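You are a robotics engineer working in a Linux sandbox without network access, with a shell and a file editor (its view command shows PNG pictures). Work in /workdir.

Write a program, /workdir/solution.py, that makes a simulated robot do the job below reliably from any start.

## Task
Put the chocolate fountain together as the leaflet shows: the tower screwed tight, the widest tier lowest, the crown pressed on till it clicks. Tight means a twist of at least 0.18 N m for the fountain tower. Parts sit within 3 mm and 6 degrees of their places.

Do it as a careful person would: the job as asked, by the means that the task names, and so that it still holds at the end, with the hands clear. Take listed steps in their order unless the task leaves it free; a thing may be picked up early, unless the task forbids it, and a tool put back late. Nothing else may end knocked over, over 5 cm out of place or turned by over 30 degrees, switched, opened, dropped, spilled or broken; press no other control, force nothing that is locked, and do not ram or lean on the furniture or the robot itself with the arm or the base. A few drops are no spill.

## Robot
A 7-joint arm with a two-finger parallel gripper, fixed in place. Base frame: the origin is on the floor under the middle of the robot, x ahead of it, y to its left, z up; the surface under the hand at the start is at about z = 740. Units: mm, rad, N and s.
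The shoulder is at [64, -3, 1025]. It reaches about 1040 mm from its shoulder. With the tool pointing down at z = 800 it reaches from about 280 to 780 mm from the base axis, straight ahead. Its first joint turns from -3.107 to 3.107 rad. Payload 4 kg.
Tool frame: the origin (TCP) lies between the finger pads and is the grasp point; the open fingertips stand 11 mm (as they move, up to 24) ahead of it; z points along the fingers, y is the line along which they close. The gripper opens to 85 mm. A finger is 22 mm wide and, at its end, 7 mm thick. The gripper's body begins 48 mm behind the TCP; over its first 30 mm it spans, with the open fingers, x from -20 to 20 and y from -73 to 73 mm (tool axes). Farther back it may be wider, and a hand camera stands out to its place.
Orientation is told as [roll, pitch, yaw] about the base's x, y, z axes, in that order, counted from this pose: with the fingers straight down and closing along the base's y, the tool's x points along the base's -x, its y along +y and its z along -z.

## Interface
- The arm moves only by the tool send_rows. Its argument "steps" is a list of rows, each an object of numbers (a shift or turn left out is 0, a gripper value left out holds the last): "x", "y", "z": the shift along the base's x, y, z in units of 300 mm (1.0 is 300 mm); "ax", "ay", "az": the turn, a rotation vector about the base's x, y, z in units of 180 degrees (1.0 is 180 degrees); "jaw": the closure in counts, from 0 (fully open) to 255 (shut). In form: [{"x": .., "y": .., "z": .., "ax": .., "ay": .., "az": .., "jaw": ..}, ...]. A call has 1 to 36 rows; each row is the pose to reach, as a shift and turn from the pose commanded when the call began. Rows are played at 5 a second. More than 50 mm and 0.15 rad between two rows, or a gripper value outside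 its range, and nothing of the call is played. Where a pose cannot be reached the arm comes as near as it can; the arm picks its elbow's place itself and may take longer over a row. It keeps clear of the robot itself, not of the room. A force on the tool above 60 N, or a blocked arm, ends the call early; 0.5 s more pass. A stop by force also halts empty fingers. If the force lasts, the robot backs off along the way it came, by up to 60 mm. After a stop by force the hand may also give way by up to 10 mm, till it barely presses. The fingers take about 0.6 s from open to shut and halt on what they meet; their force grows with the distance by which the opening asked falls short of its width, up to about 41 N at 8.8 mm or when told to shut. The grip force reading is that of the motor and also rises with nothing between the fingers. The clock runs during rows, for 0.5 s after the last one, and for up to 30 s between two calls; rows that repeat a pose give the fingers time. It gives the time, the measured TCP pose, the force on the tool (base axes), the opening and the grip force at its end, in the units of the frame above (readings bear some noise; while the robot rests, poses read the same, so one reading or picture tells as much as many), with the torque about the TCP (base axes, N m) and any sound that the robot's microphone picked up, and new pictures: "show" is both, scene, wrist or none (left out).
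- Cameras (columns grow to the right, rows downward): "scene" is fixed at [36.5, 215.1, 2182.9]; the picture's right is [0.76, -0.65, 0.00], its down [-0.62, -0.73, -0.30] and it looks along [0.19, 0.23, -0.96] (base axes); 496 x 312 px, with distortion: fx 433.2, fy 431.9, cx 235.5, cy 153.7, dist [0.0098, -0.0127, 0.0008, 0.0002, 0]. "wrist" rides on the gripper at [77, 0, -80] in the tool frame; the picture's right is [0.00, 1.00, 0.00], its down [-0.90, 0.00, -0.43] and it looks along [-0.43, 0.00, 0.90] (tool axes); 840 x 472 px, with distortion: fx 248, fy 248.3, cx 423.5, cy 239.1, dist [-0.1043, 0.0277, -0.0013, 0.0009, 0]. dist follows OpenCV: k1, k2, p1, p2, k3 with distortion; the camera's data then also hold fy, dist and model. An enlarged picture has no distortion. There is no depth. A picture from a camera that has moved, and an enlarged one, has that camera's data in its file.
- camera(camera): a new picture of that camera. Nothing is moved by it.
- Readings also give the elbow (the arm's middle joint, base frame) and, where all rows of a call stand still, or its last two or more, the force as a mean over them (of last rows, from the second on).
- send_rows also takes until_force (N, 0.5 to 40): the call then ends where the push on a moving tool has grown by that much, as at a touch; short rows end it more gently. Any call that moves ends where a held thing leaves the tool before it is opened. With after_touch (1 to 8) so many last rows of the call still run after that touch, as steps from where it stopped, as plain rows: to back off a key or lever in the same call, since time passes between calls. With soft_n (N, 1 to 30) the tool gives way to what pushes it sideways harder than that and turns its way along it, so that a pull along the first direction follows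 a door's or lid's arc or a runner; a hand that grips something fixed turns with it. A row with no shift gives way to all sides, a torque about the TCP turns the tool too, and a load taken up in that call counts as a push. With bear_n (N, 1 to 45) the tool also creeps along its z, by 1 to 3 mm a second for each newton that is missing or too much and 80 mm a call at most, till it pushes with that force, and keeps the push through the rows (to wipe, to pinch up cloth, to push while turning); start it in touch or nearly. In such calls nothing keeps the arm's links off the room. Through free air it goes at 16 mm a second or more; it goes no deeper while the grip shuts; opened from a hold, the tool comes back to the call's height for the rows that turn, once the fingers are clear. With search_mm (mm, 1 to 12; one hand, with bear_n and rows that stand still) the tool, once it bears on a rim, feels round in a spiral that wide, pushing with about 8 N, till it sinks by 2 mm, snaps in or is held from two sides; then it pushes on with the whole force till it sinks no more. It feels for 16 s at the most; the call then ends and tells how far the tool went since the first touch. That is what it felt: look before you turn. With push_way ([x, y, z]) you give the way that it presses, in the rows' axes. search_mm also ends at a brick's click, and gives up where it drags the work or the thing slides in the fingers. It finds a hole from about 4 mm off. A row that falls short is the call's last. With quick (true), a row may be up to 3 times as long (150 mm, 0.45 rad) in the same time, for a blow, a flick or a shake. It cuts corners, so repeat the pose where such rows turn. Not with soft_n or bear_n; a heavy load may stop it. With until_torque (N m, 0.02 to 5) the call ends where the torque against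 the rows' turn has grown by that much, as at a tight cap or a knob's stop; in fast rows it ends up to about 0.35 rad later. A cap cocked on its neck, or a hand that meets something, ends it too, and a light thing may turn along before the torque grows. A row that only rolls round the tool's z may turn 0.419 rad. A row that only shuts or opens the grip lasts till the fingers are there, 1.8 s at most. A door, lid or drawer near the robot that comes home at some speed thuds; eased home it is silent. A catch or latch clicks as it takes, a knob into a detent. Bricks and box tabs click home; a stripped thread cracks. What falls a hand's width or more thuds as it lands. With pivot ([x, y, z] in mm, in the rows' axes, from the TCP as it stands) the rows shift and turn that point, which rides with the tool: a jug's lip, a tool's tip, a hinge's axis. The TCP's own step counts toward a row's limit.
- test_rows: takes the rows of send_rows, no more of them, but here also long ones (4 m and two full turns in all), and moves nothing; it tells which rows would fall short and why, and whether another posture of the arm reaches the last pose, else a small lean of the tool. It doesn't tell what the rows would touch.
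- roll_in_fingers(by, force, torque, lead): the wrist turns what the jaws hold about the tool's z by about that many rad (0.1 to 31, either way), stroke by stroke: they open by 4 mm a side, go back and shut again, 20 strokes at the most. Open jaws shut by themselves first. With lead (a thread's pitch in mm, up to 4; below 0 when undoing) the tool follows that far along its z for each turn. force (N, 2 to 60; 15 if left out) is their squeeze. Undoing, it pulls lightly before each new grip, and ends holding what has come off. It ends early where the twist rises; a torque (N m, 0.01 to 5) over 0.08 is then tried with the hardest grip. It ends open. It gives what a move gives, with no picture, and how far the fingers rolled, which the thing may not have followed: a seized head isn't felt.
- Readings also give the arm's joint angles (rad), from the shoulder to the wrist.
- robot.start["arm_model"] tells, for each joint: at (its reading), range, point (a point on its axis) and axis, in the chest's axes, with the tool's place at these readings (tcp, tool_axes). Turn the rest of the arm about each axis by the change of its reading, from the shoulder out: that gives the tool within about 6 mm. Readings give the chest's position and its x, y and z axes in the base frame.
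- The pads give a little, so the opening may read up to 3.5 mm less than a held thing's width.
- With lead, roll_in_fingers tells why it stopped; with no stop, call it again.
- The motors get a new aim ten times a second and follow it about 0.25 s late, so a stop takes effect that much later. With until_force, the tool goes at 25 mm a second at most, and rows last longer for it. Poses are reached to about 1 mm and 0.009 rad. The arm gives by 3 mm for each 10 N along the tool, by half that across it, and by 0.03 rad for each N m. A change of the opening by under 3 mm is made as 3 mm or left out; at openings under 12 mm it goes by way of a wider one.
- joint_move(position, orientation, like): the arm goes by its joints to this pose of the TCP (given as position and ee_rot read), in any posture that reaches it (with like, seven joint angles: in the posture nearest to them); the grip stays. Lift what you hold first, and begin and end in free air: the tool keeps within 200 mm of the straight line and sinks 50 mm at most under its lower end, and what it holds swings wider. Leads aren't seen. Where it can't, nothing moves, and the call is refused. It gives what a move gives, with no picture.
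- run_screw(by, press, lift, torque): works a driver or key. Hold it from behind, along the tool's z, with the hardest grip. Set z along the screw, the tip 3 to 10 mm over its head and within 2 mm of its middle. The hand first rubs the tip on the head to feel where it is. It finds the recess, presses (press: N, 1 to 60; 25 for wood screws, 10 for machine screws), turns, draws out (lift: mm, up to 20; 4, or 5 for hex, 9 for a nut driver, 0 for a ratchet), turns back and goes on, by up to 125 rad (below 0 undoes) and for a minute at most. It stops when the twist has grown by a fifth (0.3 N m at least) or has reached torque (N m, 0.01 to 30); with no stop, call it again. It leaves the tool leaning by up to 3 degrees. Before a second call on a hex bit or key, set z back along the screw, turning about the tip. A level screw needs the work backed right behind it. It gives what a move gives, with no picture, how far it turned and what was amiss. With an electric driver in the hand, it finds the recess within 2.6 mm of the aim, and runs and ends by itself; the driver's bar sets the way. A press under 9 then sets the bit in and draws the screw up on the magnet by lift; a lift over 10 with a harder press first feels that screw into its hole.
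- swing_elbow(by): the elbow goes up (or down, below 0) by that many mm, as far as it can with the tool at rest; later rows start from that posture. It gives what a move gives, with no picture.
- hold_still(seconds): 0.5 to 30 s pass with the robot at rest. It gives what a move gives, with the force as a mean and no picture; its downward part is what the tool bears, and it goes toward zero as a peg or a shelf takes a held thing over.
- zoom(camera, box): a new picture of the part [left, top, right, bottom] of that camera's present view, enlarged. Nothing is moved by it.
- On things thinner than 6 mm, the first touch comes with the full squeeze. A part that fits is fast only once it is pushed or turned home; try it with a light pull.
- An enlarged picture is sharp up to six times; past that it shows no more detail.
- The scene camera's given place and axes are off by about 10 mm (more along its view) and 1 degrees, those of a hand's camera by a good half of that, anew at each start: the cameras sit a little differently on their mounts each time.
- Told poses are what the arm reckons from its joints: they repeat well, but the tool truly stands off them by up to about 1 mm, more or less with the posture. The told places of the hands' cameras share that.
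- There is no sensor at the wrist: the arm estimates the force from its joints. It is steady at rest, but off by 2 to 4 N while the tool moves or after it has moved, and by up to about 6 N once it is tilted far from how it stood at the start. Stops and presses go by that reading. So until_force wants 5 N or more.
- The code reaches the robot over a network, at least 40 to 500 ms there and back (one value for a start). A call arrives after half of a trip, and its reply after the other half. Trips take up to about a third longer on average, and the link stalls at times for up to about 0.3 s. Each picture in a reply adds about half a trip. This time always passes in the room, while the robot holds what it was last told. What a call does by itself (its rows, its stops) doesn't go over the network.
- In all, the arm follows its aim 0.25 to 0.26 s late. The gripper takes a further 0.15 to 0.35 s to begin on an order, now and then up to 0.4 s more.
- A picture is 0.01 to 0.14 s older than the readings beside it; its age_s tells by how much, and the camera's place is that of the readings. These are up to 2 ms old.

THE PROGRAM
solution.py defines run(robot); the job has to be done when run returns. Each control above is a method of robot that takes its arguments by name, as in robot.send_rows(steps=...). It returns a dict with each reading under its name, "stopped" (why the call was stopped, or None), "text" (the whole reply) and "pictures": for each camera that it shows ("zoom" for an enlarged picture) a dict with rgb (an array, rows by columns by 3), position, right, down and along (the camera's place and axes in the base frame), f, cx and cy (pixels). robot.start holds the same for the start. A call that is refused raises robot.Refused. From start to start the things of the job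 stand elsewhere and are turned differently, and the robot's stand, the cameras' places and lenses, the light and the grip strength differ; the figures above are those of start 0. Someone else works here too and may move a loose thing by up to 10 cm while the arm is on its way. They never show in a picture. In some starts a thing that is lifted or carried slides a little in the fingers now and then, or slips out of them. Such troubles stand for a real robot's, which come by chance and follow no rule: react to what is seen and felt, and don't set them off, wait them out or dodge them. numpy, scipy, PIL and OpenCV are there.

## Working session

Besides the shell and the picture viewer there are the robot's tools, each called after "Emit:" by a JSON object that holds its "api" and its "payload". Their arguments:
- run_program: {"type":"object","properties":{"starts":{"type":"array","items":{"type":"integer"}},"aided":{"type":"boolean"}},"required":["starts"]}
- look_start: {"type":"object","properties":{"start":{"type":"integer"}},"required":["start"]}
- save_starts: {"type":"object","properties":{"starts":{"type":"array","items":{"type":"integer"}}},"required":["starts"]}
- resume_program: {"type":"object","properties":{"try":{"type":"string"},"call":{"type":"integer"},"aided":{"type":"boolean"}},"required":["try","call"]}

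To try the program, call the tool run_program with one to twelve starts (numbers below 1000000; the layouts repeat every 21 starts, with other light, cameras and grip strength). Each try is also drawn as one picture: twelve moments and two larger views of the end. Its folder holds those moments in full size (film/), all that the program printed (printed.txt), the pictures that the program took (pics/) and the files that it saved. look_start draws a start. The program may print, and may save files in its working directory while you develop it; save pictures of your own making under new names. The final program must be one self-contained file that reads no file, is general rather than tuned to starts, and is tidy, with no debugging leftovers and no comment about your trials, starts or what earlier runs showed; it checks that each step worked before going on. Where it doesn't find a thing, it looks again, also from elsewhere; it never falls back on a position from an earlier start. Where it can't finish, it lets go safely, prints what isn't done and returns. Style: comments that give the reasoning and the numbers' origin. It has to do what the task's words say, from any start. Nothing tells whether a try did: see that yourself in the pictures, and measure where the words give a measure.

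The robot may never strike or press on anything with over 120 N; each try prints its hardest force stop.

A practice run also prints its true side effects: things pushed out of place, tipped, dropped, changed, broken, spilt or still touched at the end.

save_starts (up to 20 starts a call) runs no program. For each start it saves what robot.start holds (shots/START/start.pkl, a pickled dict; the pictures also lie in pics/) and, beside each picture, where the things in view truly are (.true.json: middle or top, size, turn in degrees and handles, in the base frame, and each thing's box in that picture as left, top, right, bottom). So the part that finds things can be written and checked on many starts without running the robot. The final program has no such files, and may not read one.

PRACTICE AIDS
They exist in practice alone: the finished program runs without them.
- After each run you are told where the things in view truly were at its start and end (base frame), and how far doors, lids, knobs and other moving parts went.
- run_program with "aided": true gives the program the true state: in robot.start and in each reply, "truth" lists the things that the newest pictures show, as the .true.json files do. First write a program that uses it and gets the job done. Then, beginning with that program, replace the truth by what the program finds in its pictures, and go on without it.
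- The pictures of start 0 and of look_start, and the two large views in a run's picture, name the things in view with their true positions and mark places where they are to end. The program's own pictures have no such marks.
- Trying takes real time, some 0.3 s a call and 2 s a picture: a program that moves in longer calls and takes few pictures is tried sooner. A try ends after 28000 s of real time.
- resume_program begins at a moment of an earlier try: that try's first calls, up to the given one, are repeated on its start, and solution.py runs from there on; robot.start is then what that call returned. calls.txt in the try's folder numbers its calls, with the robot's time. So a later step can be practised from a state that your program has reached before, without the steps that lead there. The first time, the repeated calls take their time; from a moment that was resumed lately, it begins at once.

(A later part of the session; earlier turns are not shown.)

```bash
cd /workdir && cat src/40_arm.py src/50_planning.py
```

```text
# --------------------------------------------------------------------------------- the arm

REST = np.diag([-1.0, 1.0, -1.0])      # the tool's axes at roll = pitch = yaw = 0
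WRIST_BACK = 310.0                     # from the TCP to the sixth joint, as in the arm's model


def tool_axes(z, x):
    """Tool orientations with the fingers along z and the camera as far as may be toward x."""
    z = unit(z)
    y = unit(np.cross(z, x))
    return np.stack([np.cross(y, z), y, z], -1)


def leaning(azimuth, tilt):
    """The fingers lean from straight down toward the azimuth; the camera is on the upper side."""
    out = heading(azimuth)
    return tool_axes(out * np.sin(tilt) - UP * np.cos(tilt), out * np.cos(tilt) + UP * np.sin(tilt))


def pad_points(gap):
    """The corners and edges of the finger pads, in the tool frame."""
    tip = tip_ahead(gap)
    return np.array([(x, side * (gap / 2 + y), tip - z) for x in (-11, 0, 11) for side in (-1, 1)
                     for y, z in ((0, 0), (7.5, 0), (0, 12), (12.5, 7), (12.5, 20), (0, 26), (12.5, 33))])


def hand_balls(gap):
    """Balls (x, y, z, radius) in the tool frame that cover the hand behind the pads.  Read off
    pictures of the hand from two sides, with the fingers open, half shut and shut."""
    tip, y = tip_ahead(gap), gap / 2
    knuckle, elbow = np.array([y + 24, tip - 47]), np.array([57 + gap / 14, -62 - gap / 4])
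    balls = []
    for side in (-1, 1):
        for a, b, xs, r in (([y + 7, tip - 42], knuckle, (-6, 6), 8), (knuckle, elbow, (-6, 6), 8),
                            ([y + 7, tip - 45], [13, -78], (-13, 13), 7)):
            balls += [(x, side * b_y, b_z, r) for x in xs for b_y, b_z in np.linspace(a, b, 4)]
        balls += [(x, side * 14, -56, 8) for x in (-12, 0, 12)] + [(0, side * 14, -70, 21), (0, side * 30, -86, 21)]
    balls += [(x, 0, -56, 8) for x in (-12, 0, 12)]
    balls += [(27 * np.cos(t), 27 * np.sin(t), -110, 13) for t in np.arange(8) * np.pi / 4]
    balls += [(0, 0, -z, 40) for z in range(130, 250, 28)] + [(0, 0, -272, 50), (0, 0, -WRIST_BACK, 66)]
    balls += [(-43, 0, -93, 17), (-43, 0, -108, 17)]                        # cable box
    balls += [(79, 0, -98, 19), (62, 0, -104, 10), (48, 0, -110, 10)]       # camera and its stalk
    balls += [(x, y, -152, 18) for x in (42, 62) for y in (-34, -11, 11, 34)]   # the wrist's own housing
    return np.array(balls, float)


def placed(points, p, R):
    """Tool-frame points in the base frame, for one pose or many."""
    return p[..., None, :] + points @ np.swapaxes(R, -1, -2)


LINK_RADII = np.array([55.0, 62, 56, 52, 50, 50])


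def link_centres(elbow, wrist):
    """Where the balls stand that cover the upper arm's end, the elbow and the forearm."""
    return np.stack([0.75 * elbow] + [elbow + s * (wrist - elbow) for s in (0, 0.2, 0.4, 0.6, 0.8)], -2)


def to_mast(points):
    """Distance to the robot's own mast and the head on it, as triangulated from scene pictures."""
    return np.minimum(np.linalg.norm(points[..., :2] - [-60, 175], axis=-1) - 35,
                      np.linalg.norm(points - [-40, 190, 1540], axis=-1) - 115)


class Arm:
    """The robot's readings, kinematics and plain moves."""

    def __init__(self, robot):
        self.robot = robot
        model, chest = robot.start['arm_model'], np.array(robot.start['chest position'])
        self.zero, self.points, self.axes = np.array(model['at']), model['point'] + chest, unit(model['axis'])
        self.tcp, self.tool = model['tcp'] + chest, Rotation.from_matrix(np.transpose(model['tool_axes'])).as_matrix()
        self.limits = np.array(model['range'])
        upright = self.forward(np.zeros(7))[2][0]
        self.shoulder = np.r_[upright[0, :2], upright[1, 2]]
        self.upper, self.fore = upright[3, 2] - upright[1, 2], upright[5, 2] - upright[3, 2]
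        self.mount, self.heard, self.slipped = np.zeros(6), '', False
        self.note(robot.start)

    def note(self, reply):
        self.reply = reply
        self.p = np.array(reply['position'], float)
        self.R = Rotation.from_euler('xyz', reply['ee_rot']).as_matrix() @ REST
        self.q, self.gap = np.array(reply['joint angles']), reply['finger_gap']
        self.heard += str(reply.get('heard', ''))
        self.slipped |= 'left the tool' in (reply.get('stopped') or '')
        if reply.get('heard') or (reply.get('stopped') and 'the force o' not in reply['stopped']): log('  NOTE', reply['clock'], reply.get('heard'), reply['stopped'], self.p, self.gap)  # DEV
        return reply

    def forward(self, q):
        """TCP, tool axes and joint places for rows of joint angles."""
        q = np.atleast_2d(q)
        R, shift, joints = np.eye(3)[None], np.zeros((len(q), 3)), []
        for i in range(7):
            joints.append(R @ self.points[i] + shift)
            R = R @ turn(np.outer(q[:, i] - self.zero[i], self.axes[i]))
            shift = joints[-1] - R @ self.points[i]
        return R @ self.tcp + shift, R @ self.tool, np.stack(joints, 1)

    def postures(self, p, R, bend=0):
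        """Six postures for each pose (wrist bent either way; elbow up or swung away from the mast),
        their costs, and the balls round their links.  The cost grows near a joint's stop, near the
        mast and near a singularity: at all of these the arm would move its elbow unasked.
        bend: the sign that the sixth joint must have, if any."""
        wrist = p - WRIST_BACK * R[..., 2] - self.shoulder
        reach, out = np.linalg.norm(wrist, axis=-1), np.hypot(wrist[..., 0], wrist[..., 1])
        q4 = np.arccos(np.clip((reach ** 2 - self.upper ** 2 - self.fore ** 2) / (2 * self.upper * self.fore), -1, 1))
        postures = []
        for q3 in (0.0, -0.55, -1.1):
            aside = np.arcsin(np.clip(-self.fore * np.sin(q4) * np.sin(q3) / out, -1, 1))
            q1 = np.arctan2(wrist[..., 1], wrist[..., 0]) - aside
            q2 = (np.arctan2(out * np.cos(aside), wrist[..., 2])
                  - np.arctan2(self.fore * np.sin(q4) * np.cos(q3), self.upper + self.fore * np.cos(q4)))
            forearm = (turn(np.outer(q1, UP)) @ turn(np.outer(q2, [0, 1, 0])) @ turn(-q3 * UP)
                       @ turn(np.outer(q4, [0, 1, 0])))
            W = np.swapaxes(forearm, -1, -2) @ R * [-1, -1, 1]
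            postures += [np.stack([q1, q2, q3 + 0 * q1, q4, -np.arctan2(s * W[..., 1, 2], s * W[..., 0, 2]),
                                   s * np.arccos(np.clip(W[..., 2, 2], -1, 1)),
                                   -np.arctan2(s * W[..., 2, 1], -s * W[..., 2, 0])], -1) for s in (1, -1)]
        q = np.array(postures)
        elbow = self.upper * (heading(q[..., 0]) * np.sin(q[..., 1:2]) + UP * np.cos(q[..., 1:2]))
        links = self.shoulder + link_centres(elbow, wrist)
        mast = (to_mast(links) - LINK_RADII).min(-1)
        room = np.minimum(q - self.limits[:, 0], self.limits[:, 1] - q).min(-1)
        cost = (8 * np.maximum(0.3 - room, 0) + 8 * np.maximum(0.45 - np.abs(q[..., 5]), 0) - 0.5 * q[..., 2]
                + 8 * np.maximum(0.55 - q4, 0) + 0.02 * np.maximum(280 - out, 0) + 0.05 * np.maximum(40 - mast, 0))
        usable = (room > 0.07) & (q4 > 0.25) & (np.abs(q[..., 5]) > 0.2) & (out > 200) & (mast > 12)
        return q, np.where(usable & (bend * q[..., 5] >= 0), cost, np.inf), links

    def rows(self, poses, gap=None, **options):
        """Plays poses (p, R) as rows.  Rows count from the pose last commanded, which differs from
        the measured one only by the arm's sag; so counting from the measured pose cancels that."""
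        steps = []
        for p, R in poses:
            values = np.r_[(p - self.p) / 300, Rotation.from_matrix(R @ self.R.T).as_rotvec() / np.pi]
            steps.append(dict(zip(('x', 'y', 'z', 'ax', 'ay', 'az'), values.tolist())))
            if gap is not None:
                steps[-1]['jaw'] = int(np.clip(round((85 - gap) / 0.335), 0, 255))   # 0.335 mm a count
        return self.note(self.robot.send_rows(steps=steps, **options))

    def line(self, p, R=None, stride=30.0, **options):
        """Goes straight to a pose, stride mm to a row; tells whether the call was stopped."""
        R = self.R if R is None else R
        spin = Rotation.from_matrix(R @ self.R.T).as_rotvec()
        n = int(min(max(np.linalg.norm(p - self.p) / stride, np.linalg.norm(spin) / 0.1), 35)) + 1
        poses = [(self.p + s * (p - self.p), turn(s * spin) @ self.R) for s in np.arange(1, n + 1) / n]
        return bool(self.rows(poses, **options)['stopped'])

    def set_gap(self, gap):
        self.rows([(self.p, self.R)], gap=gap)
        self.slipped = False

    def swing(self, q, pose=None):
        """Goes to a posture along the straight line in joint space, which the planner has checked;
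        in short legs, so that the arm keeps to it.  pose: where the TCP is to end exactly."""
        for end in np.linspace(self.q, q, int(np.abs(q - self.q).max() / 0.8) + 2)[1:]:
            (p,), (R,), (joints,) = self.forward(end)
            if pose is not None and np.allclose(end, q):
                p, R = pose
            try:
                self.note(self.robot.joint_move(position=p.tolist(), like=end.tolist(),
                                                orientation=Rotation.from_matrix(R @ REST).as_euler('xyz').tolist()))
            except self.robot.Refused:
                log('REFUSED', self.q, end)  # DEV
                # Close to its mast the arm refuses joint moves, but rows take the hand the same way.
                self.rows([*zip(*self.forward(np.linspace(self.q, end, 31)[1:])[:2]), (p, R)])
            # With the upper arm upright, the first and third joints stand in for each other; so places are compared.
            astray = np.linalg.norm(self.forward(self.q)[2][0] - joints, axis=1).max() > 100 or abs(self.q[6] - end[6]) > 1.5
            if self.reply['stopped'] or astray: log('  SWING', end, self.q, self.reply['stopped'])  # DEV
            if self.reply['stopped'] or np.linalg.norm(self.p - p) > 25 or astray:
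                raise Trouble('the arm fell short on its way (%s)' % self.reply['stopped'])

    def look(self, points=None, margin=10.0):
        """An enlarged wrist picture that takes in the points; without any, the whole view."""
        box = [0, 0, 840, 472]
        if points is not None:
            # The told lens: f = 248 px and barrel distortion; the box is given in its picture.
            c = ((points - self.p) @ self.R - CAMERA_AT - self.mount[:3]) @ CAMERA_AXES.T
            xy = np.clip(c[:, :2] / np.maximum(c[:, 2:], 20), [-1.9, -1.1], [1.9, 1.1])
            r2 = np.minimum((xy * xy).sum(1, keepdims=True), 3)
            uv = [423.5, 239.1] + 248 * xy * (1 - 0.1043 * r2 + 0.0277 * r2 * r2)
            half = (uv.max(0) - uv.min(0)) / 2 + 248 * margin / max(c[:, 2].mean(), 50)
            half = np.array([420, 236]) * np.clip((half / [420, 236]).max(), 1 / 6, 1)
            middle = np.clip((uv.max(0) + uv.min(0)) / 2, half, [840, 472] - half)
            box = np.round(np.r_[middle - half, middle + half]).astype(int).tolist()
        picture = self.robot.zoom(camera='wrist', box=box)['pictures']['zoom']
        # The arm may have settled a little since the last reading; the picture has its present pose.
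        self.R = Rotation.from_matrix(np.transpose([picture[k] for k in ('right', 'down', 'along')]) @ CAMERA_AXES).as_matrix()
        self.p = picture['position'] - self.R @ CAMERA_AT
        return View(picture, (self.p, self.R), self.gap, self.mount)


# -------------------------------------------------------------------------------- planning

class Grip(namedtuple('Grip', 'held width cost')):
    """held: the part in the tool's frame; width: what the fingers close on."""

    @property
    def shut(self):
        """The opening to ask for: the hardest grip, save that this would squash the rubber ring oval."""
        return self.width - 4.5 if self.held.shape is RING else 0.0


Plan = namedtuple('Plan', 'cost p R q')
HAND_MARGIN, LINK_MARGIN = 28.0, 10.0      # kept clear on the way; joint moves stray by less

# Where a part may be gripped round its axis: from, to (heights), the width there, and the lowest
# height that a fingertip may have without touching the skirt or what the part is set on.
BANDS = {RING: [(0, 6, 48, -3), (0, 6, 48, 2.2)], SLEEVE: [(0, 22, 42, 2.5)], CROWN: [(20, 28, 58, 3)],
         AUGER: [(180, 202, 14, 182)] + [(h - 20, h + 20, 22, 0) for h in (100, 135, 65, 30)],
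         TOWER: [(h - 20, h + 20, 34, 0) for h in (100, 75, 125, 150, 60, 170)] + [(5, 38, 44, 0)],
         **{tier: [(tier.height - 14.5, tier.height, 44.4, tier.height - 13.5)] for tier in TIERS}}


def round_grips(shape, tilts):
    """Grips with the part's axis between the pads, at a tilt (degrees) to the fingers; a positive
    tilt has the camera on the part's upper side."""
    for rank, (low, high, width, floor) in enumerate(BANDS[shape]):
        for tilt, depth, extra in itertools.product(np.radians(tilts), (11, 6), (0, 4)):
            sin, cos = np.sin(tilt), np.cos(tilt)
            height = max((low + high) / 2, floor + 11 * abs(sin) + depth * cos) + extra
            # The longer the line of contact, the less the part can swivel between the pads.
            along = np.linspace(low, high, 21) - height
            share = np.mean((np.abs(along * sin) < 11) & (-along * cos < depth))
            if share > 0.2 and (depth == 11 or abs(sin) > 0.7) and (not extra or high - low < 30):
                axis = np.array([sin, 0, -cos])
                held = Body(shape, UP * (tip_ahead(width) - depth) - height * axis, axis)
                # The foot of a long part has to find its seat, so the camera had better see it.
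                edges = View.planned(np.zeros(3), np.eye(3), width).edges_of(held)[0]
                blind = shape.height > 100 and not ((edges - held.foot) @ axis < 15).any()
                # A long part that is held over 15 mm from its centre of mass may swivel in a weak grip.
                lever = max(abs(height - 0.44 * shape.height) - 15, 0) / 20 * (shape is TOWER)
                yield Grip(held, width, 2 * (1 - share) + 0.15 * rank + 0.7 * (depth < 11) + blind + lever)


def wall_grips():
    """The bowl is wider than the hand opens, so its wall is pinched, 22 mm down from the rim."""
    rim, down = np.array([91.0, 0, 41.2]), unit([-26.2, 0, -40.5])
    for swivel, side in itertools.product((0, -0.3, 0.3, -0.55, 0.55), (1, -1)):
        R = tool_axes(down, np.array([0, side, 0])) @ turn([0, swivel, 0])
        p = rim + (22 - 10 * abs(swivel)) * down - tip_ahead(4) * R[:, 2]
        yield Grip(Body(BOWL, np.zeros(3), UP).seen_from(p, R), 4.0, 2 * abs(swivel))


def poses_onto(body, held, count=36):
    """All round the body's axis: the tool poses at which the held part would be that body."""
    R = turn(np.outer(np.arange(count) * 2 * np.pi / count, body.axis)) @ turn_onto(held.axis, body.axis)
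    return body.foot - R @ held.foot, R


def way_in(R):
    """The direction from which the open fingers come: as near to from above as their plane allows."""
    return unit(UP - R[..., 1] * R[..., 2, 1:2])


def penalty(clear, least, ample):
    return np.where(clear < least, np.inf, 2 * np.maximum((ample - clear) / (ample - least), 0) ** 2)


class Planner:
    """Knows where everything stands, and picks poses and ways that keep clear of it."""

    def __init__(self, arm):
        self.arm, self.bench = arm, None
        self.loose, self.built = [], []
        self.perched = []           # a part on the stack that is not yet known to sit right
        self.lost = []              # a part that has fallen, where it is guessed to be till it is found
        self.surveyed = False
        self.bumps = []             # grip poses that failed: the hand met something, or the part swivelled

    def things(self, but=None):
        return [body for body in self.loose + self.built + self.perched + self.lost + self.bench.fixtures()
                if body is not but]

    def replace(self, body, *news):
        for bodies in (self.loose, self.perched):
            bodies[:] = [new for old in bodies for new in (news if old is body else [old])]

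    def shift_stack(self, shift):
        for bodies in (self.built, self.perched):
            bodies[:] = [body._replace(foot=body.foot + shift * [1, 1, 0]) for body in bodies]

    def to_room(self, points):
        """Distance to the leaflet and to the walls that may rise just beyond the table's ends."""
        if self.bench is None:
            return np.full(points.shape[:-1], np.inf)
        return np.minimum(WALL_GAP - self.bench.table.beyond(points)[..., 0], self.bench.to_leaflet(points))

    def to_things(self, points, but=None):
        """Distance to the table and what is on it.  Before the survey, nothing is taller than the auger."""
        if not self.surveyed:
            return points[..., 2] - BOARD_Z - AUGER.height
        clear = self.bench.to_floor(points)
        for body in self.things(but):
            near = np.square(points - body.middle).sum(-1) < (body.shape.size + NEAR) ** 2
            if near.any():
                clear[near] = np.minimum(clear[near], body.distance(points[near]))
        return clear

    def hand_gaps(self, points, but=None):
        """Distances to the things, the room, and the robot's own mast and column (110 mm in radius)."""
        column = np.linalg.norm(points[..., :2] - self.arm.shoulder[:2], axis=-1) - 110
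        return np.stack([self.to_things(points, but), self.to_room(points), np.minimum(to_mast(points), column)])

    def hand_room(self, points, but=None):
        return self.hand_gaps(points, but).min(0)

    def link_room(self, links):
        return (np.minimum(self.to_things(links), self.to_room(links)) - LINK_RADII).min(-1)

    def hand_cost(self, p, R, gap, but=None):
        """The pads may pass close by things; the rest of the hand is less well known."""
        balls = hand_balls(gap)
        pads = self.hand_room(placed(pad_points(gap), p, R), but).min(-1)
        rest = (self.hand_room(placed(balls[:, :3], p, R)) - balls[:, 3]).min(-1)
        return penalty(pads, 1.2, 6) + penalty(rest, 2, 22)

    def held_cost(self, p, R, held):
        return 0.0 if held is None else penalty(self.hand_room(placed(held.skin(20), p, R)).min(-1), 12, 20)

    def bend(self, held):
        """While it holds something, the arm will not swing its wrist through the straight."""
        return 0 if held is None else np.sign(self.arm.q[5])

    def best(self, stops, R, extra=0.0, gaps=(85,), but=None, bend=0, start=None, travel=0.15):
        """The cheapest of many candidates.  Each is an orientation and a few stops along a straight
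        move, all reached in one posture; the plan is for the first stop.  travel: the cost of a
        radian from the posture start, which is the present one unless given."""
        cost = 0
        for p in stops:
            q, more, links = self.arm.postures(p, R, bend)
            cost = np.maximum(cost, more + penalty(self.link_room(links), 15, 60))
            first = q if p is stops[0] else first
            cost[np.abs(q - first).max(-1) > 1.3] = np.inf
        cost = cost + travel * np.abs(first - (self.arm.q if start is None else start)).sum(-1)
        kind, cost = cost.argmin(0), cost.min(0) + extra
        for p, gap in zip(stops[::-1], (list(gaps) * len(stops))[len(stops) - 1::-1]):
            live = np.isfinite(cost)
            if live.any():
                cost[live] += self.hand_cost(p[live], R[live], gap, but) / len(stops) * 2
        i = cost.argmin()
        return Plan(cost[i], stops[0][i], R[i], first[kind[i], i])

    def plan_pick(self, body, grip, opening, bend=0, poses=None):
        p, R = poses or poses_onto(body, grip.held)
        # The pads must close level enough not to scoop the part up, and the hand stays above it.
        extra = np.where((np.abs(R[:, 2, 1]) < 0.75) & (R[:, 2, 2] < 0.1), 1.5 * R[:, 2, 1] ** 2, np.inf)
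        for place, axes in self.bumps:
            extra += 4 * ((np.linalg.norm(p - place, axis=1) < 20) & (np.linalg.norm(R - axes, axis=(1, 2)) < 0.5))
        stops = [p + d * way_in(R) for d in (STAND_OFF, 25, 12, 0, 0)]
        return self.best(stops, R, extra, [opening] * 4 + [grip.width], body, bend)

    def plan_place(self, seat, rise, grip, start, short=0.0):
        """The part comes down onto its seat from rise mm above it.  The last (short) mm are left to
        the sense of touch; the ring, which is thinner than a fingertip, is always let go a little early."""
        p, R = poses_onto(seat, grip.held)
        stops = [p + UP * height for height in np.linspace(rise, short + 5 * (seat.shape is RING), 4)]
        return self.best(stops + [stops[-1] - 30 * R[..., 2]], R, 0.0, [grip.width] * 3 + [min(grip.width + 14, 85)] * 2,
                         bend=np.sign(start[5]), start=start)

    def choose_grip(self, body, grips, seats):
        """The grip that serves best both where the part lies and at one of the seats (body, rise)."""
        best = np.inf, None
        for grip in sorted(grips, key=lambda g: g.cost):
            if grip.cost > best[0]:
                break
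            for play, bend in itertools.product((18, 9), (1, -1)):
                pick = self.plan_pick(body, grip, grip.width + play, bend)
                cost = grip.cost + pick.cost + 1.2 * (play < 18)
                for seat, rise in seats if cost < best[0] else ():
                    total = cost + self.plan_place(seat, rise, grip, pick.q).cost
                    if total < best[0]:
                        best = total, (grip, grip.width + play, pick)
        return best

    def bit_gaps(self, p, R, held):
        """For tool poses: the gaps of each bit of the hand and of what it holds."""
        points = np.vstack([pad_points(self.arm.gap)] + ([] if held is None else [held.skin(20)]))
        balls = np.vstack([hand_balls(self.arm.gap), np.c_[points, np.zeros(len(points))]])
        return self.hand_gaps(placed(balls[:, :3], p, R)) - balls[:, 3]

    def plan_lift(self, height, held):
        """The shift that lifts the part: straight up, unless it would brush what stands beside or over it."""
        shifts = height * np.vstack([UP, UP + 0.5 * heading(np.arange(8) * np.pi / 4)])
        clear = [self.bit_gaps(self.arm.p + np.outer(np.linspace(0.3, 1, 6), shift), self.arm.R, held).min() for shift in shifts]
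        return shifts[np.argmax(np.minimum(clear, 6) + np.r_[3, [0] * 8])]

    def clearances(self, q, held):
        """For postures: the TCP, the tool's axes, the gaps of the hand's bits, and the links' clearance."""
        arm = self.arm
        p, R, joints = arm.forward(q)
        links = arm.shoulder + link_centres(joints[:, 3] - arm.shoulder, joints[:, 5] - arm.shoulder)
        return p, R, self.bit_gaps(p, R, held), np.minimum(self.link_room(links) - 15, (to_mast(links) - LINK_RADII).min(-1))

    def way_is_clear(self, start, end, held, first, last):
        """Checks the straight line between two postures.  The margins taper off toward the first
        and the last posture of a route, which may be close to things; but only a bit of the hand
        that is nearer than 6 mm there may be so on the way, and only to the same kind of thing."""
        p, R, hand, links = self.clearances(np.linspace(start, end, int(np.abs(end - start).max() / 0.05) + 3), held)
        gone = np.r_[0, np.cumsum(np.linalg.norm(np.diff(p, axis=0), axis=1))]
        margin, least = HAND_MARGIN, LINK_MARGIN
        for i in [0] * first + [-1] * last:
            there = hand[:, [i]]
            there = np.minimum(np.maximum(there.min(-1, keepdims=True) - 3, 5), there - 1.5)
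            margin, least = np.minimum(margin, there + 0.07 * np.abs(gone - gone[i])[:, None]), min(least, links[i] - 2)
        upright = held is None or (R @ held.axis)[:, 2].min() > min((R @ held.axis)[[0, -1], 2]) - 0.5
        return (hand > margin).all() and links.min() > least and upright

    def waypoints(self, p, R, q, held, strays):
        """Clear postures round a pose: higher, further back, further in, turned straight out from
        the shoulder, and so many strays that are drawn at random."""
        draw = np.random.default_rng(strays).standard_normal
        steps = np.array(list(itertools.product((0, 70, 150, 240, 330), (0, 70), (0, 120))))
        places = p + steps @ [UP, -R[:, 2], unit((self.arm.shoulder + [250, 250, 0] - p) * [1, 1, 0])]
        turned = leaning(np.arctan2(*(p - self.arm.shoulder)[1::-1]), 0.2)
        qs, cost, _ = self.arm.postures(
            np.vstack([places, places[8:], p + 150 * UP + 110 * draw((strays, 3))]),
            np.concatenate([[R] * 20 + [turned] * 12, turn(0.5 * draw((strays + 1, 3)))[1:] @ R]), self.bend(held))
        kind = (0.2 * cost + np.abs(qs - q).sum(-1)).argmin(0)
        qs = np.array([q] + [qs[k, i] for i, k in enumerate(kind) if np.isfinite(cost[k, i])])
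        _, _, hand, links = self.clearances(qs, held)
        return list(qs[(hand.min((0, 2)) > HAND_MARGIN) & (links > LINK_MARGIN)])

    def route(self, plan, held=None):
        """The shortest chain of postures to the plan's.  Legs are checked only once they are wanted."""
        arm = self.arm
        if self.way_is_clear(arm.q, plan.q, held, True, True):
            return [plan.q]
        for strays in (0, 40, 120):
            nodes = np.array([arm.q] + self.waypoints(arm.p, arm.R, arm.q, held, strays)
                             + self.waypoints(*plan[1:], held, strays) + [plan.q])
            lengths = np.linalg.norm((nodes[:, None] - nodes) * [1, 1, 0.5, 1, 0.5, 0.5, 0.3], axis=-1) ** 1.2 + 0.25
            checked = set()
            for _ in range(250 + 5 * strays):
                before = dijkstra(lengths, indices=0, return_predecessors=True)[1]
                if before[-1] < 0:
                    break
                path = [len(nodes) - 1]
                while path[0]:
                    path.insert(0, before[path[0]])
                for leg in zip(path, path[1:]):
                    if leg not in checked and not self.way_is_clear(*nodes[list(leg)], held, not leg[0], bool(leg[1] == path[-1])):
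                        lengths[leg] = np.inf
                        break
                    checked.add(leg)
                else:
                    if strays: log('  strays', strays, _)  # DEV
                    return nodes[path[1:]]
        raise NoWay('there is no clear way for the arm')

    def go(self, plan, held=None):
        if not np.isfinite(plan.cost):
            raise NoWay('the place is out of reach')
        *vias, end = self.route(plan, held)
        if held is not None and vias: log('  route', len(vias), np.abs(np.diff([self.arm.q] + vias + [end], axis=0)).sum(0))  # DEV
        for q in vias:
            self.arm.swing(q)
        self.arm.swing(end, (plan.p, plan.R))
```

```bash
cd /workdir && sed -n 150,260p runs/038_start51/log.txt | grep -v TRUTH | cut -c1-200; ls runs/038_start51 | head -80
```

```text
    [dbg 021 held]
  touch stopped in row 7: the force on the tool  [-0.5   0.27 16.95] [-1.6, -0.6, 3.2] [-0.02, 0.32, -0.05]
  touch stopped in row 5: the force on the tool  [-0.5   0.27 16.95] [-2.5, -0.4, 3.2] [-0.07, 0.24, 0.0]
  down stopped in row 5: the force on [-0.5   0.27 10.95]
== checkpoint 152 sealing ring t=321 real 391
grip sealing ring True 1.96 tilt 45.0 [-12.56   0.    22.62] open 66
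  seen sealing ring foot [642.  434.2 751.9] tilt 0.5 az 145 moved [ 0.44 -0.18 -0.1 ] 0.97 1.0 1.0
    [dbg 022 take]
  seen sealing ring foot [642.1 434.2 751.8] tilt 0.7 az 139 moved [ 0.02  0.03 -0.09] 0.97 1.0 1.0
    [dbg 023 take]
  gap 44.8 2.4 [1.2, -1.4, 1.4]
  lifted [-0.06  1.14 36.11]
  held [-0.85  0.65  1.34] [0.22 2.7  0.24] y 0.69 0.01 0.85 0.84
    [dbg 024 held]
  route 1 [0.33 0.51 0.05 0.64 0.01 0.2  0.19]
  held [-0.  0. -0.] [0. 0. 0.] y 0.69 0.01 0.84 0.84
    [dbg 025 held]
  vantage 20.15 -70.12 0.0 54
  vantage -20.11 -70.21 0.0 54
  guide [ 0.55 -0.42 -0.01] 0.87 0.87
    [dbg 026 guide]
  held [-0.  0. -0.] [0. 0. 0.] y 0.69 0.01 0.83 0.84
    [dbg 027 held]
  touch stopped in row 14: the force on the tool [-0.41  0.09  3.06] [-0.3, -0.1, 2.7] [0.04, 0.36, 0.05]
  down stopped in row 14: the force o [-0.41  0.09 -2.94]
  held [ 2.48  0.03 -2.85] [-0.07  1.38 -0.04] y 0.72 0.01 0.99 1.0
    [dbg 028 held]
  part off [-0.24  0.21  0.65] tilt 1.48
  on stack [0.11 0.27 0.46] 1.1 0.97 0.98 0.74
    [dbg 029 check]
== checkpoint 180 tower t=361 real 440
grip tower True 1.9 tilt 60.0 [-86.6    0.    61.91] open 52
  seen tower foot [724.5  18.4 752.1] tilt 0.1 az -176 moved [ 0.01 -0.57 -0.03] 0.93 0.93 1.0
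    [dbg 030 take]
  seen tower foot [724.8  18.7 752. ] tilt 0.2 az -165 moved [ 0.2   0.19 -0.04] 0.91 0.9 1.0
    [dbg 031 take]
  gap 33.6 37.6 [0.0, 0.1, 2.1]
  lifted [-0.44 -0.1  60.83]
  held [ 0.19  0.51 -0.48] [ 0.11 -0.02  0.19] y 0.76 0.0 0.86 0.83
    [dbg 032 held]
  route 1 [0.48 0.37 0.02 0.33 0.47 0.04 0.54]
  held [ 0. -0. -0.] [-0. -0. -0.] y 0.76 0.0 0.8 0.78
    [dbg 033 held]
  route 1 [0.43 0.54 0.   0.02 0.6  0.64 0.46]
  vantage -84.71 -138.7 0.28 54
  route 1 [0.04 0.35 0.04 0.24 0.45 0.28 0.58]
  vantage -109.8 -69.7 0.0 54
  guide [ 0.27 -0.32 -0.5 ] 0.82 0.82
    [dbg 034 guide]
  route 1 [0.29 0.38 0.01 0.29 0.3  0.19 0.14]
  held [ 0.04  0.02 -0.05] [-0.02 -0.01 -0.04] y 0.69 0.0 0.83 0.81
    [dbg 035 held]
  touch stopped in row 13: the force on the tool [-0.64 -0.2   6.17] [-1.1, 0.2, 2.0] [-0.05, 0.33, 0.09]
  down stopped in row 13: the force o [-0.64 -0.2   0.17]
  held [-0.32  0.18 -0.4 ] [-0.04 -0.34 -0.07] y 0.74 0.0 0.8 0.72
    [dbg 036 held]
  part off [ 0.02  0.03 -0.26] tilt 0.18
  on stack [ 0.05  0.27 -0.11] 0.13 0.81 0.65 1.0
    [dbg 037 check]
  seen tower foot [559.  194.7 856.7] tilt 0.2 az 103 moved [0.04 0.61 0.8 ] 0.85 0.75 1.0
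    [dbg 038 take]
  seen tower foot [558.9 194.7 856.4] tilt 0.2 az 96 moved [-0.08  0.04 -0.27] 0.86 0.76 1.0
    [dbg 039 take]
  gap 33.6 37.7 [0.4, -2.1, 0.9]
  rolled 10.0 None [ 559.2  194.9 1034.7]
  NOTE 537.8 None the twist at the wrist rose to the torque asked for [ 558.4  194.  1030.6] 50.4
  rolled 8.57 the twist at the wrist rose to the torque asked for [ 558.4  194.  1030.6]
  vantage 19.51 -35.18 0.0 54
  vantage -19.58 -35.22 0.0 54
  on stack [-0.96 -0.03  0.96] 0.06 0.94 0.83 0.94
    [dbg 040 check]
== checkpoint 230 auger t=547 real 590
grip auger True 1.26 tilt -30.0 [ 98.51   0.   183.71] open 32
  seen auger foot [689.5 -41.8 752.3] tilt 0.1 az -86 moved [0.74 0.15 0.26] 0.78 0.68 0.91
    [dbg 041 take]
  seen auger foot [689.4 -42.1 751.9] tilt 0.1 az 53 moved [-0.04  0.01 -0.37] 0.73 0.61 0.91
    [dbg 042 take]
  gap 13.6 37.4 [-3.3, -2.2, 1.0]
  lifted [ 0.36 -0.53 61.05]
  held [-0.09  0.   -1.89] [ 0.35  1.09 -0.2 ] y -0.07 0.01 0.78 0.75
    [dbg 043 held]
  route 1 [0.4  0.43 0.01 0.69 0.06 0.71 0.77]
  held [-0.86  0.25 -1.63] [-0.1  -0.19  0.06] y -0.02 0.01 0.76 0.55
    [dbg 044 held]
  vantage 20.39 0.11 0.0 54
  vantage -40.53 -0.03 0.0 54
  guide [-0.31 -0.34  0.99] 0.87 0.66
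    [dbg 045 guide]
  held [-1.09  0.31  1.08] [-0.1  -1.08  0.05] y 0.1 0.01 0.78 0.58
    [dbg 046 held]
  touch stopped in row 12: the force on the tool [-0.01 -0.37  9.03] [-2.3, -0.6, 2.3] [-0.03, -0.24, -0.23]
  down stopped in row 12: the force o [-0.01 -0.37  3.03]
  part off [ 0.7  -0.63  3.03] tilt 0.21
  on stack [-0.    0.68  0.06] 0.52 0.55 0.55 0.35
    [dbg 047 check]
== checkpoint 258 widest tier t=601 real 647
grip widest tier True 1.64 tilt 60.0 [-32.5    0.    29.38] open 62.4
calls.txt
dbg
film
film.png
log.txt
pics
printed.txt
solution.py
state_000.pkl
state_038.pkl
state_067.pkl
state_123.pkl
state_134.pkl
state_135.pkl
state_152.pkl
state_180.pkl
state_230.pkl
state_258.pkl
state_291.pkl
state_323.pkl
state_366.pkl
state_398.pkl
state_429.pkl
state_464.pkl
state_498.pkl
state_541.pkl
```

```bash
cd /workdir && grep -v TRUTH runs/038_start50/log.txt | grep -n -E "found|Setback|checkpoint|^grip|seen|missing|stack " | cut -c1-170 | head -120
```

```text
1:== checkpoint 0 bowl t=0 real 0
5:stack 0.69 0.8 [-0.29  0.78 -0.1 ]
6:  found bowl foot [164.9 752.  752.9] tilt 0.8 az -152 0.81
7:  found sealing ring foot [312.8 680.3 760.5] tilt 1.0 az -159 0.74
8:  found crown foot [497.9 525.9 752.3] tilt 0.7 az 167 0.71
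9:  found widest tier foot [134.5 558.8 752.6] tilt 0.5 az 156 0.79
10:  found wide tier foot [412.8 241.2 753.1] tilt 1.1 az -102 0.82
11:  found narrow tier foot [-45.2 701.3 752.6] tilt 15.9 az 137 0.76
12:  found narrowest tier foot [498.2 117.6 751. ] tilt 18.4 az -64 0.74
13:  found auger foot [567.3 413.9 753.1] tilt 0.2 az -15 0.79
14:  found tower foot [658.  240.  765.9] tilt 92.0 az 40 0.73
15:  found spacer sleeve foot [609. 469. 749.] tilt 19.4 az 47 0.64
16:  found spacer sleeve foot [593.3 231.5 753.4] tilt 3.8 az 154 0.61
17:missing ['spacer sleeve']
19:stack 0.69 0.84 [ 0.44 -0.64 -0.11]
21:  found spacer sleeve foot [517.4 436.4 773.3] tilt 90.8 az 73 0.44
22:missing []
24:== checkpoint 46 bowl t=100 real 216
25:grip bowl True 1.26 tilt 0.0 [  0.   -54.03  86.07] open 22.0
26:  seen bowl foot [162.9 750.6 751.7] tilt 0.7 az -33 moved [-1.57 -1.01  0.62] 0.69 0.83 0.91
28:  seen bowl foot [162.8 750.5 751.8] tilt 0.7 az -39 moved [-0.2  -0.15  0.06] 0.68 0.81 0.91
50:  on stack [-0.62 -0.09 -0.27] 0.69 0.76 0.82 0.73
52:== checkpoint 75 sealing ring t=169 real 266
53:grip sealing ring True 0.71 tilt 15.0 [-2.71  0.   20.18] open 66
54:  seen sealing ring foot [312.2 678.7 759.6] tilt 0.8 az 118 moved [-0.59 -1.5  -0.73] 0.94 0.95 0.95
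56:  seen sealing ring foot [312.2 678.8 759.6] tilt 0.5 az 107 moved [ 0.07  0.02 -0.02] 0.94 0.96 0.96
77:  on stack [-0.14  0.69  0.11] 1.19 0.95 0.97 0.76
79:== checkpoint 105 tower t=206 real 297
80:grip tower True 10.9 tilt 105.0 [-144.89    0.    -21.91] open 52
81:  seen tower foot [659.8 239.1 762.4] tilt 91.2 az 41 moved [ 1.08 -0.12 -2.08] 0.86 0.76 0.92
83:  seen tower foot [659.6 239.1 762.7] tilt 91.4 az 40 moved [-0.11 -0.14  0.06] 0.88 0.75 0.92
107:  on stack [-1.67  1.18 -1.41] 0.63 0.79 0.86 0.85
109:  seen tower foot [308.6 485.5 853.3] tilt 0.1 az -0 moved [ 0.65  0.08 -1.24] 0.62 0.63 1.0
111:  seen tower foot [308.9 485.6 853.1] tilt 0.1 az 60 moved [ 0.29  0.26 -0.25] 0.57 0.6 1.0
119:  on stack [-0.79  0.04  1.03] 0.36 0.8 0.69 1.0
121:== checkpoint 165 auger t=404 real 485
122:grip auger True 1.8 tilt -30.0 [ 98.51   0.   183.71] open 32
123:  seen auger foot [568.9 415.  753.9] tilt 0.1 az 19 moved [0.55 1.05 0.7 ] 0.78 0.7 0.94
125:  seen auger foot [569.  415.1 754. ] tilt 0.1 az -14 moved [0.13 0.09 0.15] 0.73 0.63 0.94
145:  on stack [-2.42  0.15  7.91] 1.55 0.51 0.51 0.35
149:  on stack [ 0.02 -0.54  0.77] 0.12 0.7 0.7 0.42
151:== checkpoint 203 widest tier t=465 real 538
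152:grip widest tier True 2.87 tilt 60.0 [-32.5    0.    29.38] open 62.4
153:  seen widest tier foot [134.1 559.  750.8] tilt 0.7 az -168 moved [-0.45  0.15 -0.92] 0.81 0.86 0.76
155:  seen widest tier foot [134.1 558.9 750.5] tilt 0.9 az -167 moved [-0.04 -0.09 -0.28] 0.84 0.87 0.76
177:  on stack [ 0.48 -0.35  1.02] 0.58 0.82 0.95 0.55
179:== checkpoint 240 spacer sleeve t=536 real 592
180:grip spacer sleeve True 2.76 tilt 60.0 [-18.64   0.    21.73] open 60
181:  seen spacer sleeve foot [593.2 232.3 751.3] tilt 1.3 az 126 moved [ 0.89  0.19 -1.42] 0.86 0.92 1.0
183:  seen spacer sleeve foot [593.2 232.5 751.3] tilt 1.2 az 124 moved [0.03 0.21 0.  ] 0.86 0.91 1.0
220:  on stack [-0.53 -0.84 -0.51] 2.92 0.83 0.83 0.58
222:== checkpoint 293 wide tier t=639 real 708
223:grip wide tier True 2.92 tilt 60.0 [-30.77   0.    28.38] open 62.4
224:  seen wide tier foot [412.6 241.5 750.5] tilt 0.5 az 177 moved [ 0.07  0.33 -1.91] 0.85 0.83 0.89
226:  seen wide tier foot [412.6 241.5 750.5] tilt 0.5 az 170 moved [-0.06  0.06  0.07] 0.87 0.84 0.89
248:  on stack [0.96 0.44 0.1 ] 0.56 0.77 0.84 0.53
250:== checkpoint 330 spacer sleeve t=710 real 779
251:grip spacer sleeve True 3.61 tilt 60.0 [-18.64   0.    21.73] open 60
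252:  seen spacer sleeve foot [608.5 469.9 746.4] tilt 20.0 az 44 moved [-0.38  0.57 -2.55] 0.84 0.9 1.0
254:  seen spacer sleeve foot [608.5 469.7 746.2] tilt 20.2 az 45 moved [-0.03 -0.18 -0.2 ] 0.83 0.92 1.0
275:  on stack [-1.13  0.2  -1.11] 1.06 0.87 0.88 0.43
277:== checkpoint 365 narrow tier t=770 real 840
278:grip narrow tier True 1.41 tilt 60.0 [-29.03   0.    27.38] open 62.4
279:  seen narrow tier foot [-47.4 701.9 749.4] tilt 13.1 az 134 moved [-1.52 -0.09 -2.23] 0.84 0.78 1.0
281:  seen narrow tier foot [-47.3 701.7 749.4] tilt 13.2 az 134 moved [ 0.12 -0.17  0.01] 0.83 0.74 1.0
303:  on stack [-0.26  0.04 -0.14] 0.57 0.8 0.85 0.6
305:== checkpoint 399 spacer sleeve t=827 real 895
306:grip crown False 0.57 tilt 30.0 [-14.     0.    32.41] open 76
307:  seen crown foot [497.3 524.9 751.3] tilt 0.4 az -0 moved [-0.25 -1.15 -1.01] 0.96 0.98 1.0
309:  seen crown foot [497.4 524.8 751.5] tilt 0.4 az -1 moved [ 0.05 -0.07  0.24] 0.96 0.97 1.0
320:== checkpoint 416 spacer sleeve t=861 real 923
321:Setback: there is no room to grip the spacer sleeve.
322:== checkpoint 417 spacer sleeve t=861 real 927
323:stack 0.4 0.64 [ 0.12  0.77 -0.34]
325:  found spacer sleeve foot [ 35.4 651.2 772.6] tilt 86.0 az -72 0.53
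326:missing []
328:== checkpoint 432 spacer sleeve t=887 real 963
329:grip spacer sleeve True 3.15 tilt 76.0 [-14.19   0.    19.5 ] open 60
330:  seen spacer sleeve foot [ 38.1 646.2 771.4] tilt 84.9 az -73 moved [ 2.35 -5.01 -0.94] 0.39 0.46 0.6
332:Setback: the spacer sleeve is no longer where it was.
333:== checkpoint 437 spacer sleeve t=913 real 974
334:stack 0.41 0.68 [-0.09  0.14 -0.32]
336:  found spacer sleeve foot [526.4 441.5 753.4] tilt 3.8 az -148 0.46
337:missing ['spacer sleeve']
341:  on stack [ 2.72  1.11 40.86] 4.63 0.34 0.36 0.61
343:stack 0.4 0.65 [ 0.28 -0.21 -0.86]
345:  found spacer sleeve foot [526.5 441.7 753.2] tilt 3.4 az -139 0.45
346:missing ['spacer sleeve']
348:stack 0.4 0.67 [-0.26  0.27 -0.7 ]
350:  found spacer sleeve foot [525.9 441.7 753.2] tilt 3.3 az -133 0.47
351:missing ['spacer sleeve']
353:== checkpoint 477 spacer sleeve t=1021 real 1103
354:grip spacer sleeve False 6.25 tilt 0.0 [ 0.    0.   28.46] open 60
355:  seen spacer sleeve foot [526.4 440.5 751.8] tilt 1.0 az -162 moved [ 0.75 -0.77 -1.39] 0.75 0.74 1.0
357:  seen spacer sleeve foot [526.5 440.3 751.8] tilt 0.6 az -157 moved [ 0.14 -0.18  0.03] 0.75 0.79 1.0
368:== checkpoint 495 spacer sleeve t=1087 real 1134
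369:grip spacer sleeve True 3.08 tilt 60.0 [-18.64   0.    21.73] open 60
370:  seen spacer sleeve foot [173.3 605.9 749.6] tilt 1.5 az -122 moved [-1.14 -0.96 -2.4 ] 0.82 0.97 1.0
372:  seen spacer sleeve foot [173.4 606.2 749.6] tilt 1.9 az -122 moved [ 0.09  0.19 -0.05] 0.79 0.95 1.0
394:  on stack [-0.92  0.33 -2.08] 3.2 0.84 0.86 0.51
396:== checkpoint 531 narrowest tier t=1144 real 1177
397:grip narrowest tier True 1.22 tilt 45.0 [-22.67   0.    33.29] open 62.4
398:  seen narrowest tier foot [499.8 116.9 748.9] tilt 15.4 az -69 moved [1.4  0.71 0.17] 0.9 0.88 1.0
400:  seen narrowest tier foot [499.7 117.  749. ] tilt 15.4 az -69 moved [-0.17  0.08  0.13] 0.92 0.91 1.0
422:  on stack [ 0.31 -0.26  0.14] 0.4 0.83 0.83 0.77
424:== checkpoint 563 crown t=1192 real 1215
425:grip crown True 0.9 tilt 30.0 [-14.     0.    32.41] open 76
426:  seen crown foot [ 45.4 607.5 751. ] tilt 0.5 az 174 moved [-1.46 -0.02  0.22] 0.98 1.0 1.0
428:  seen crown foot [ 45.3 607.4 751.2] tilt 0.5 az 179 moved [-0.04 -0.14  0.18] 0.98 0.99 1.0
451:  on stack [ 0.36 -0.16  0.35] 0.31 0.92 0.95 1.0
453:== checkpoint 598 end t=1244 real 1250
```

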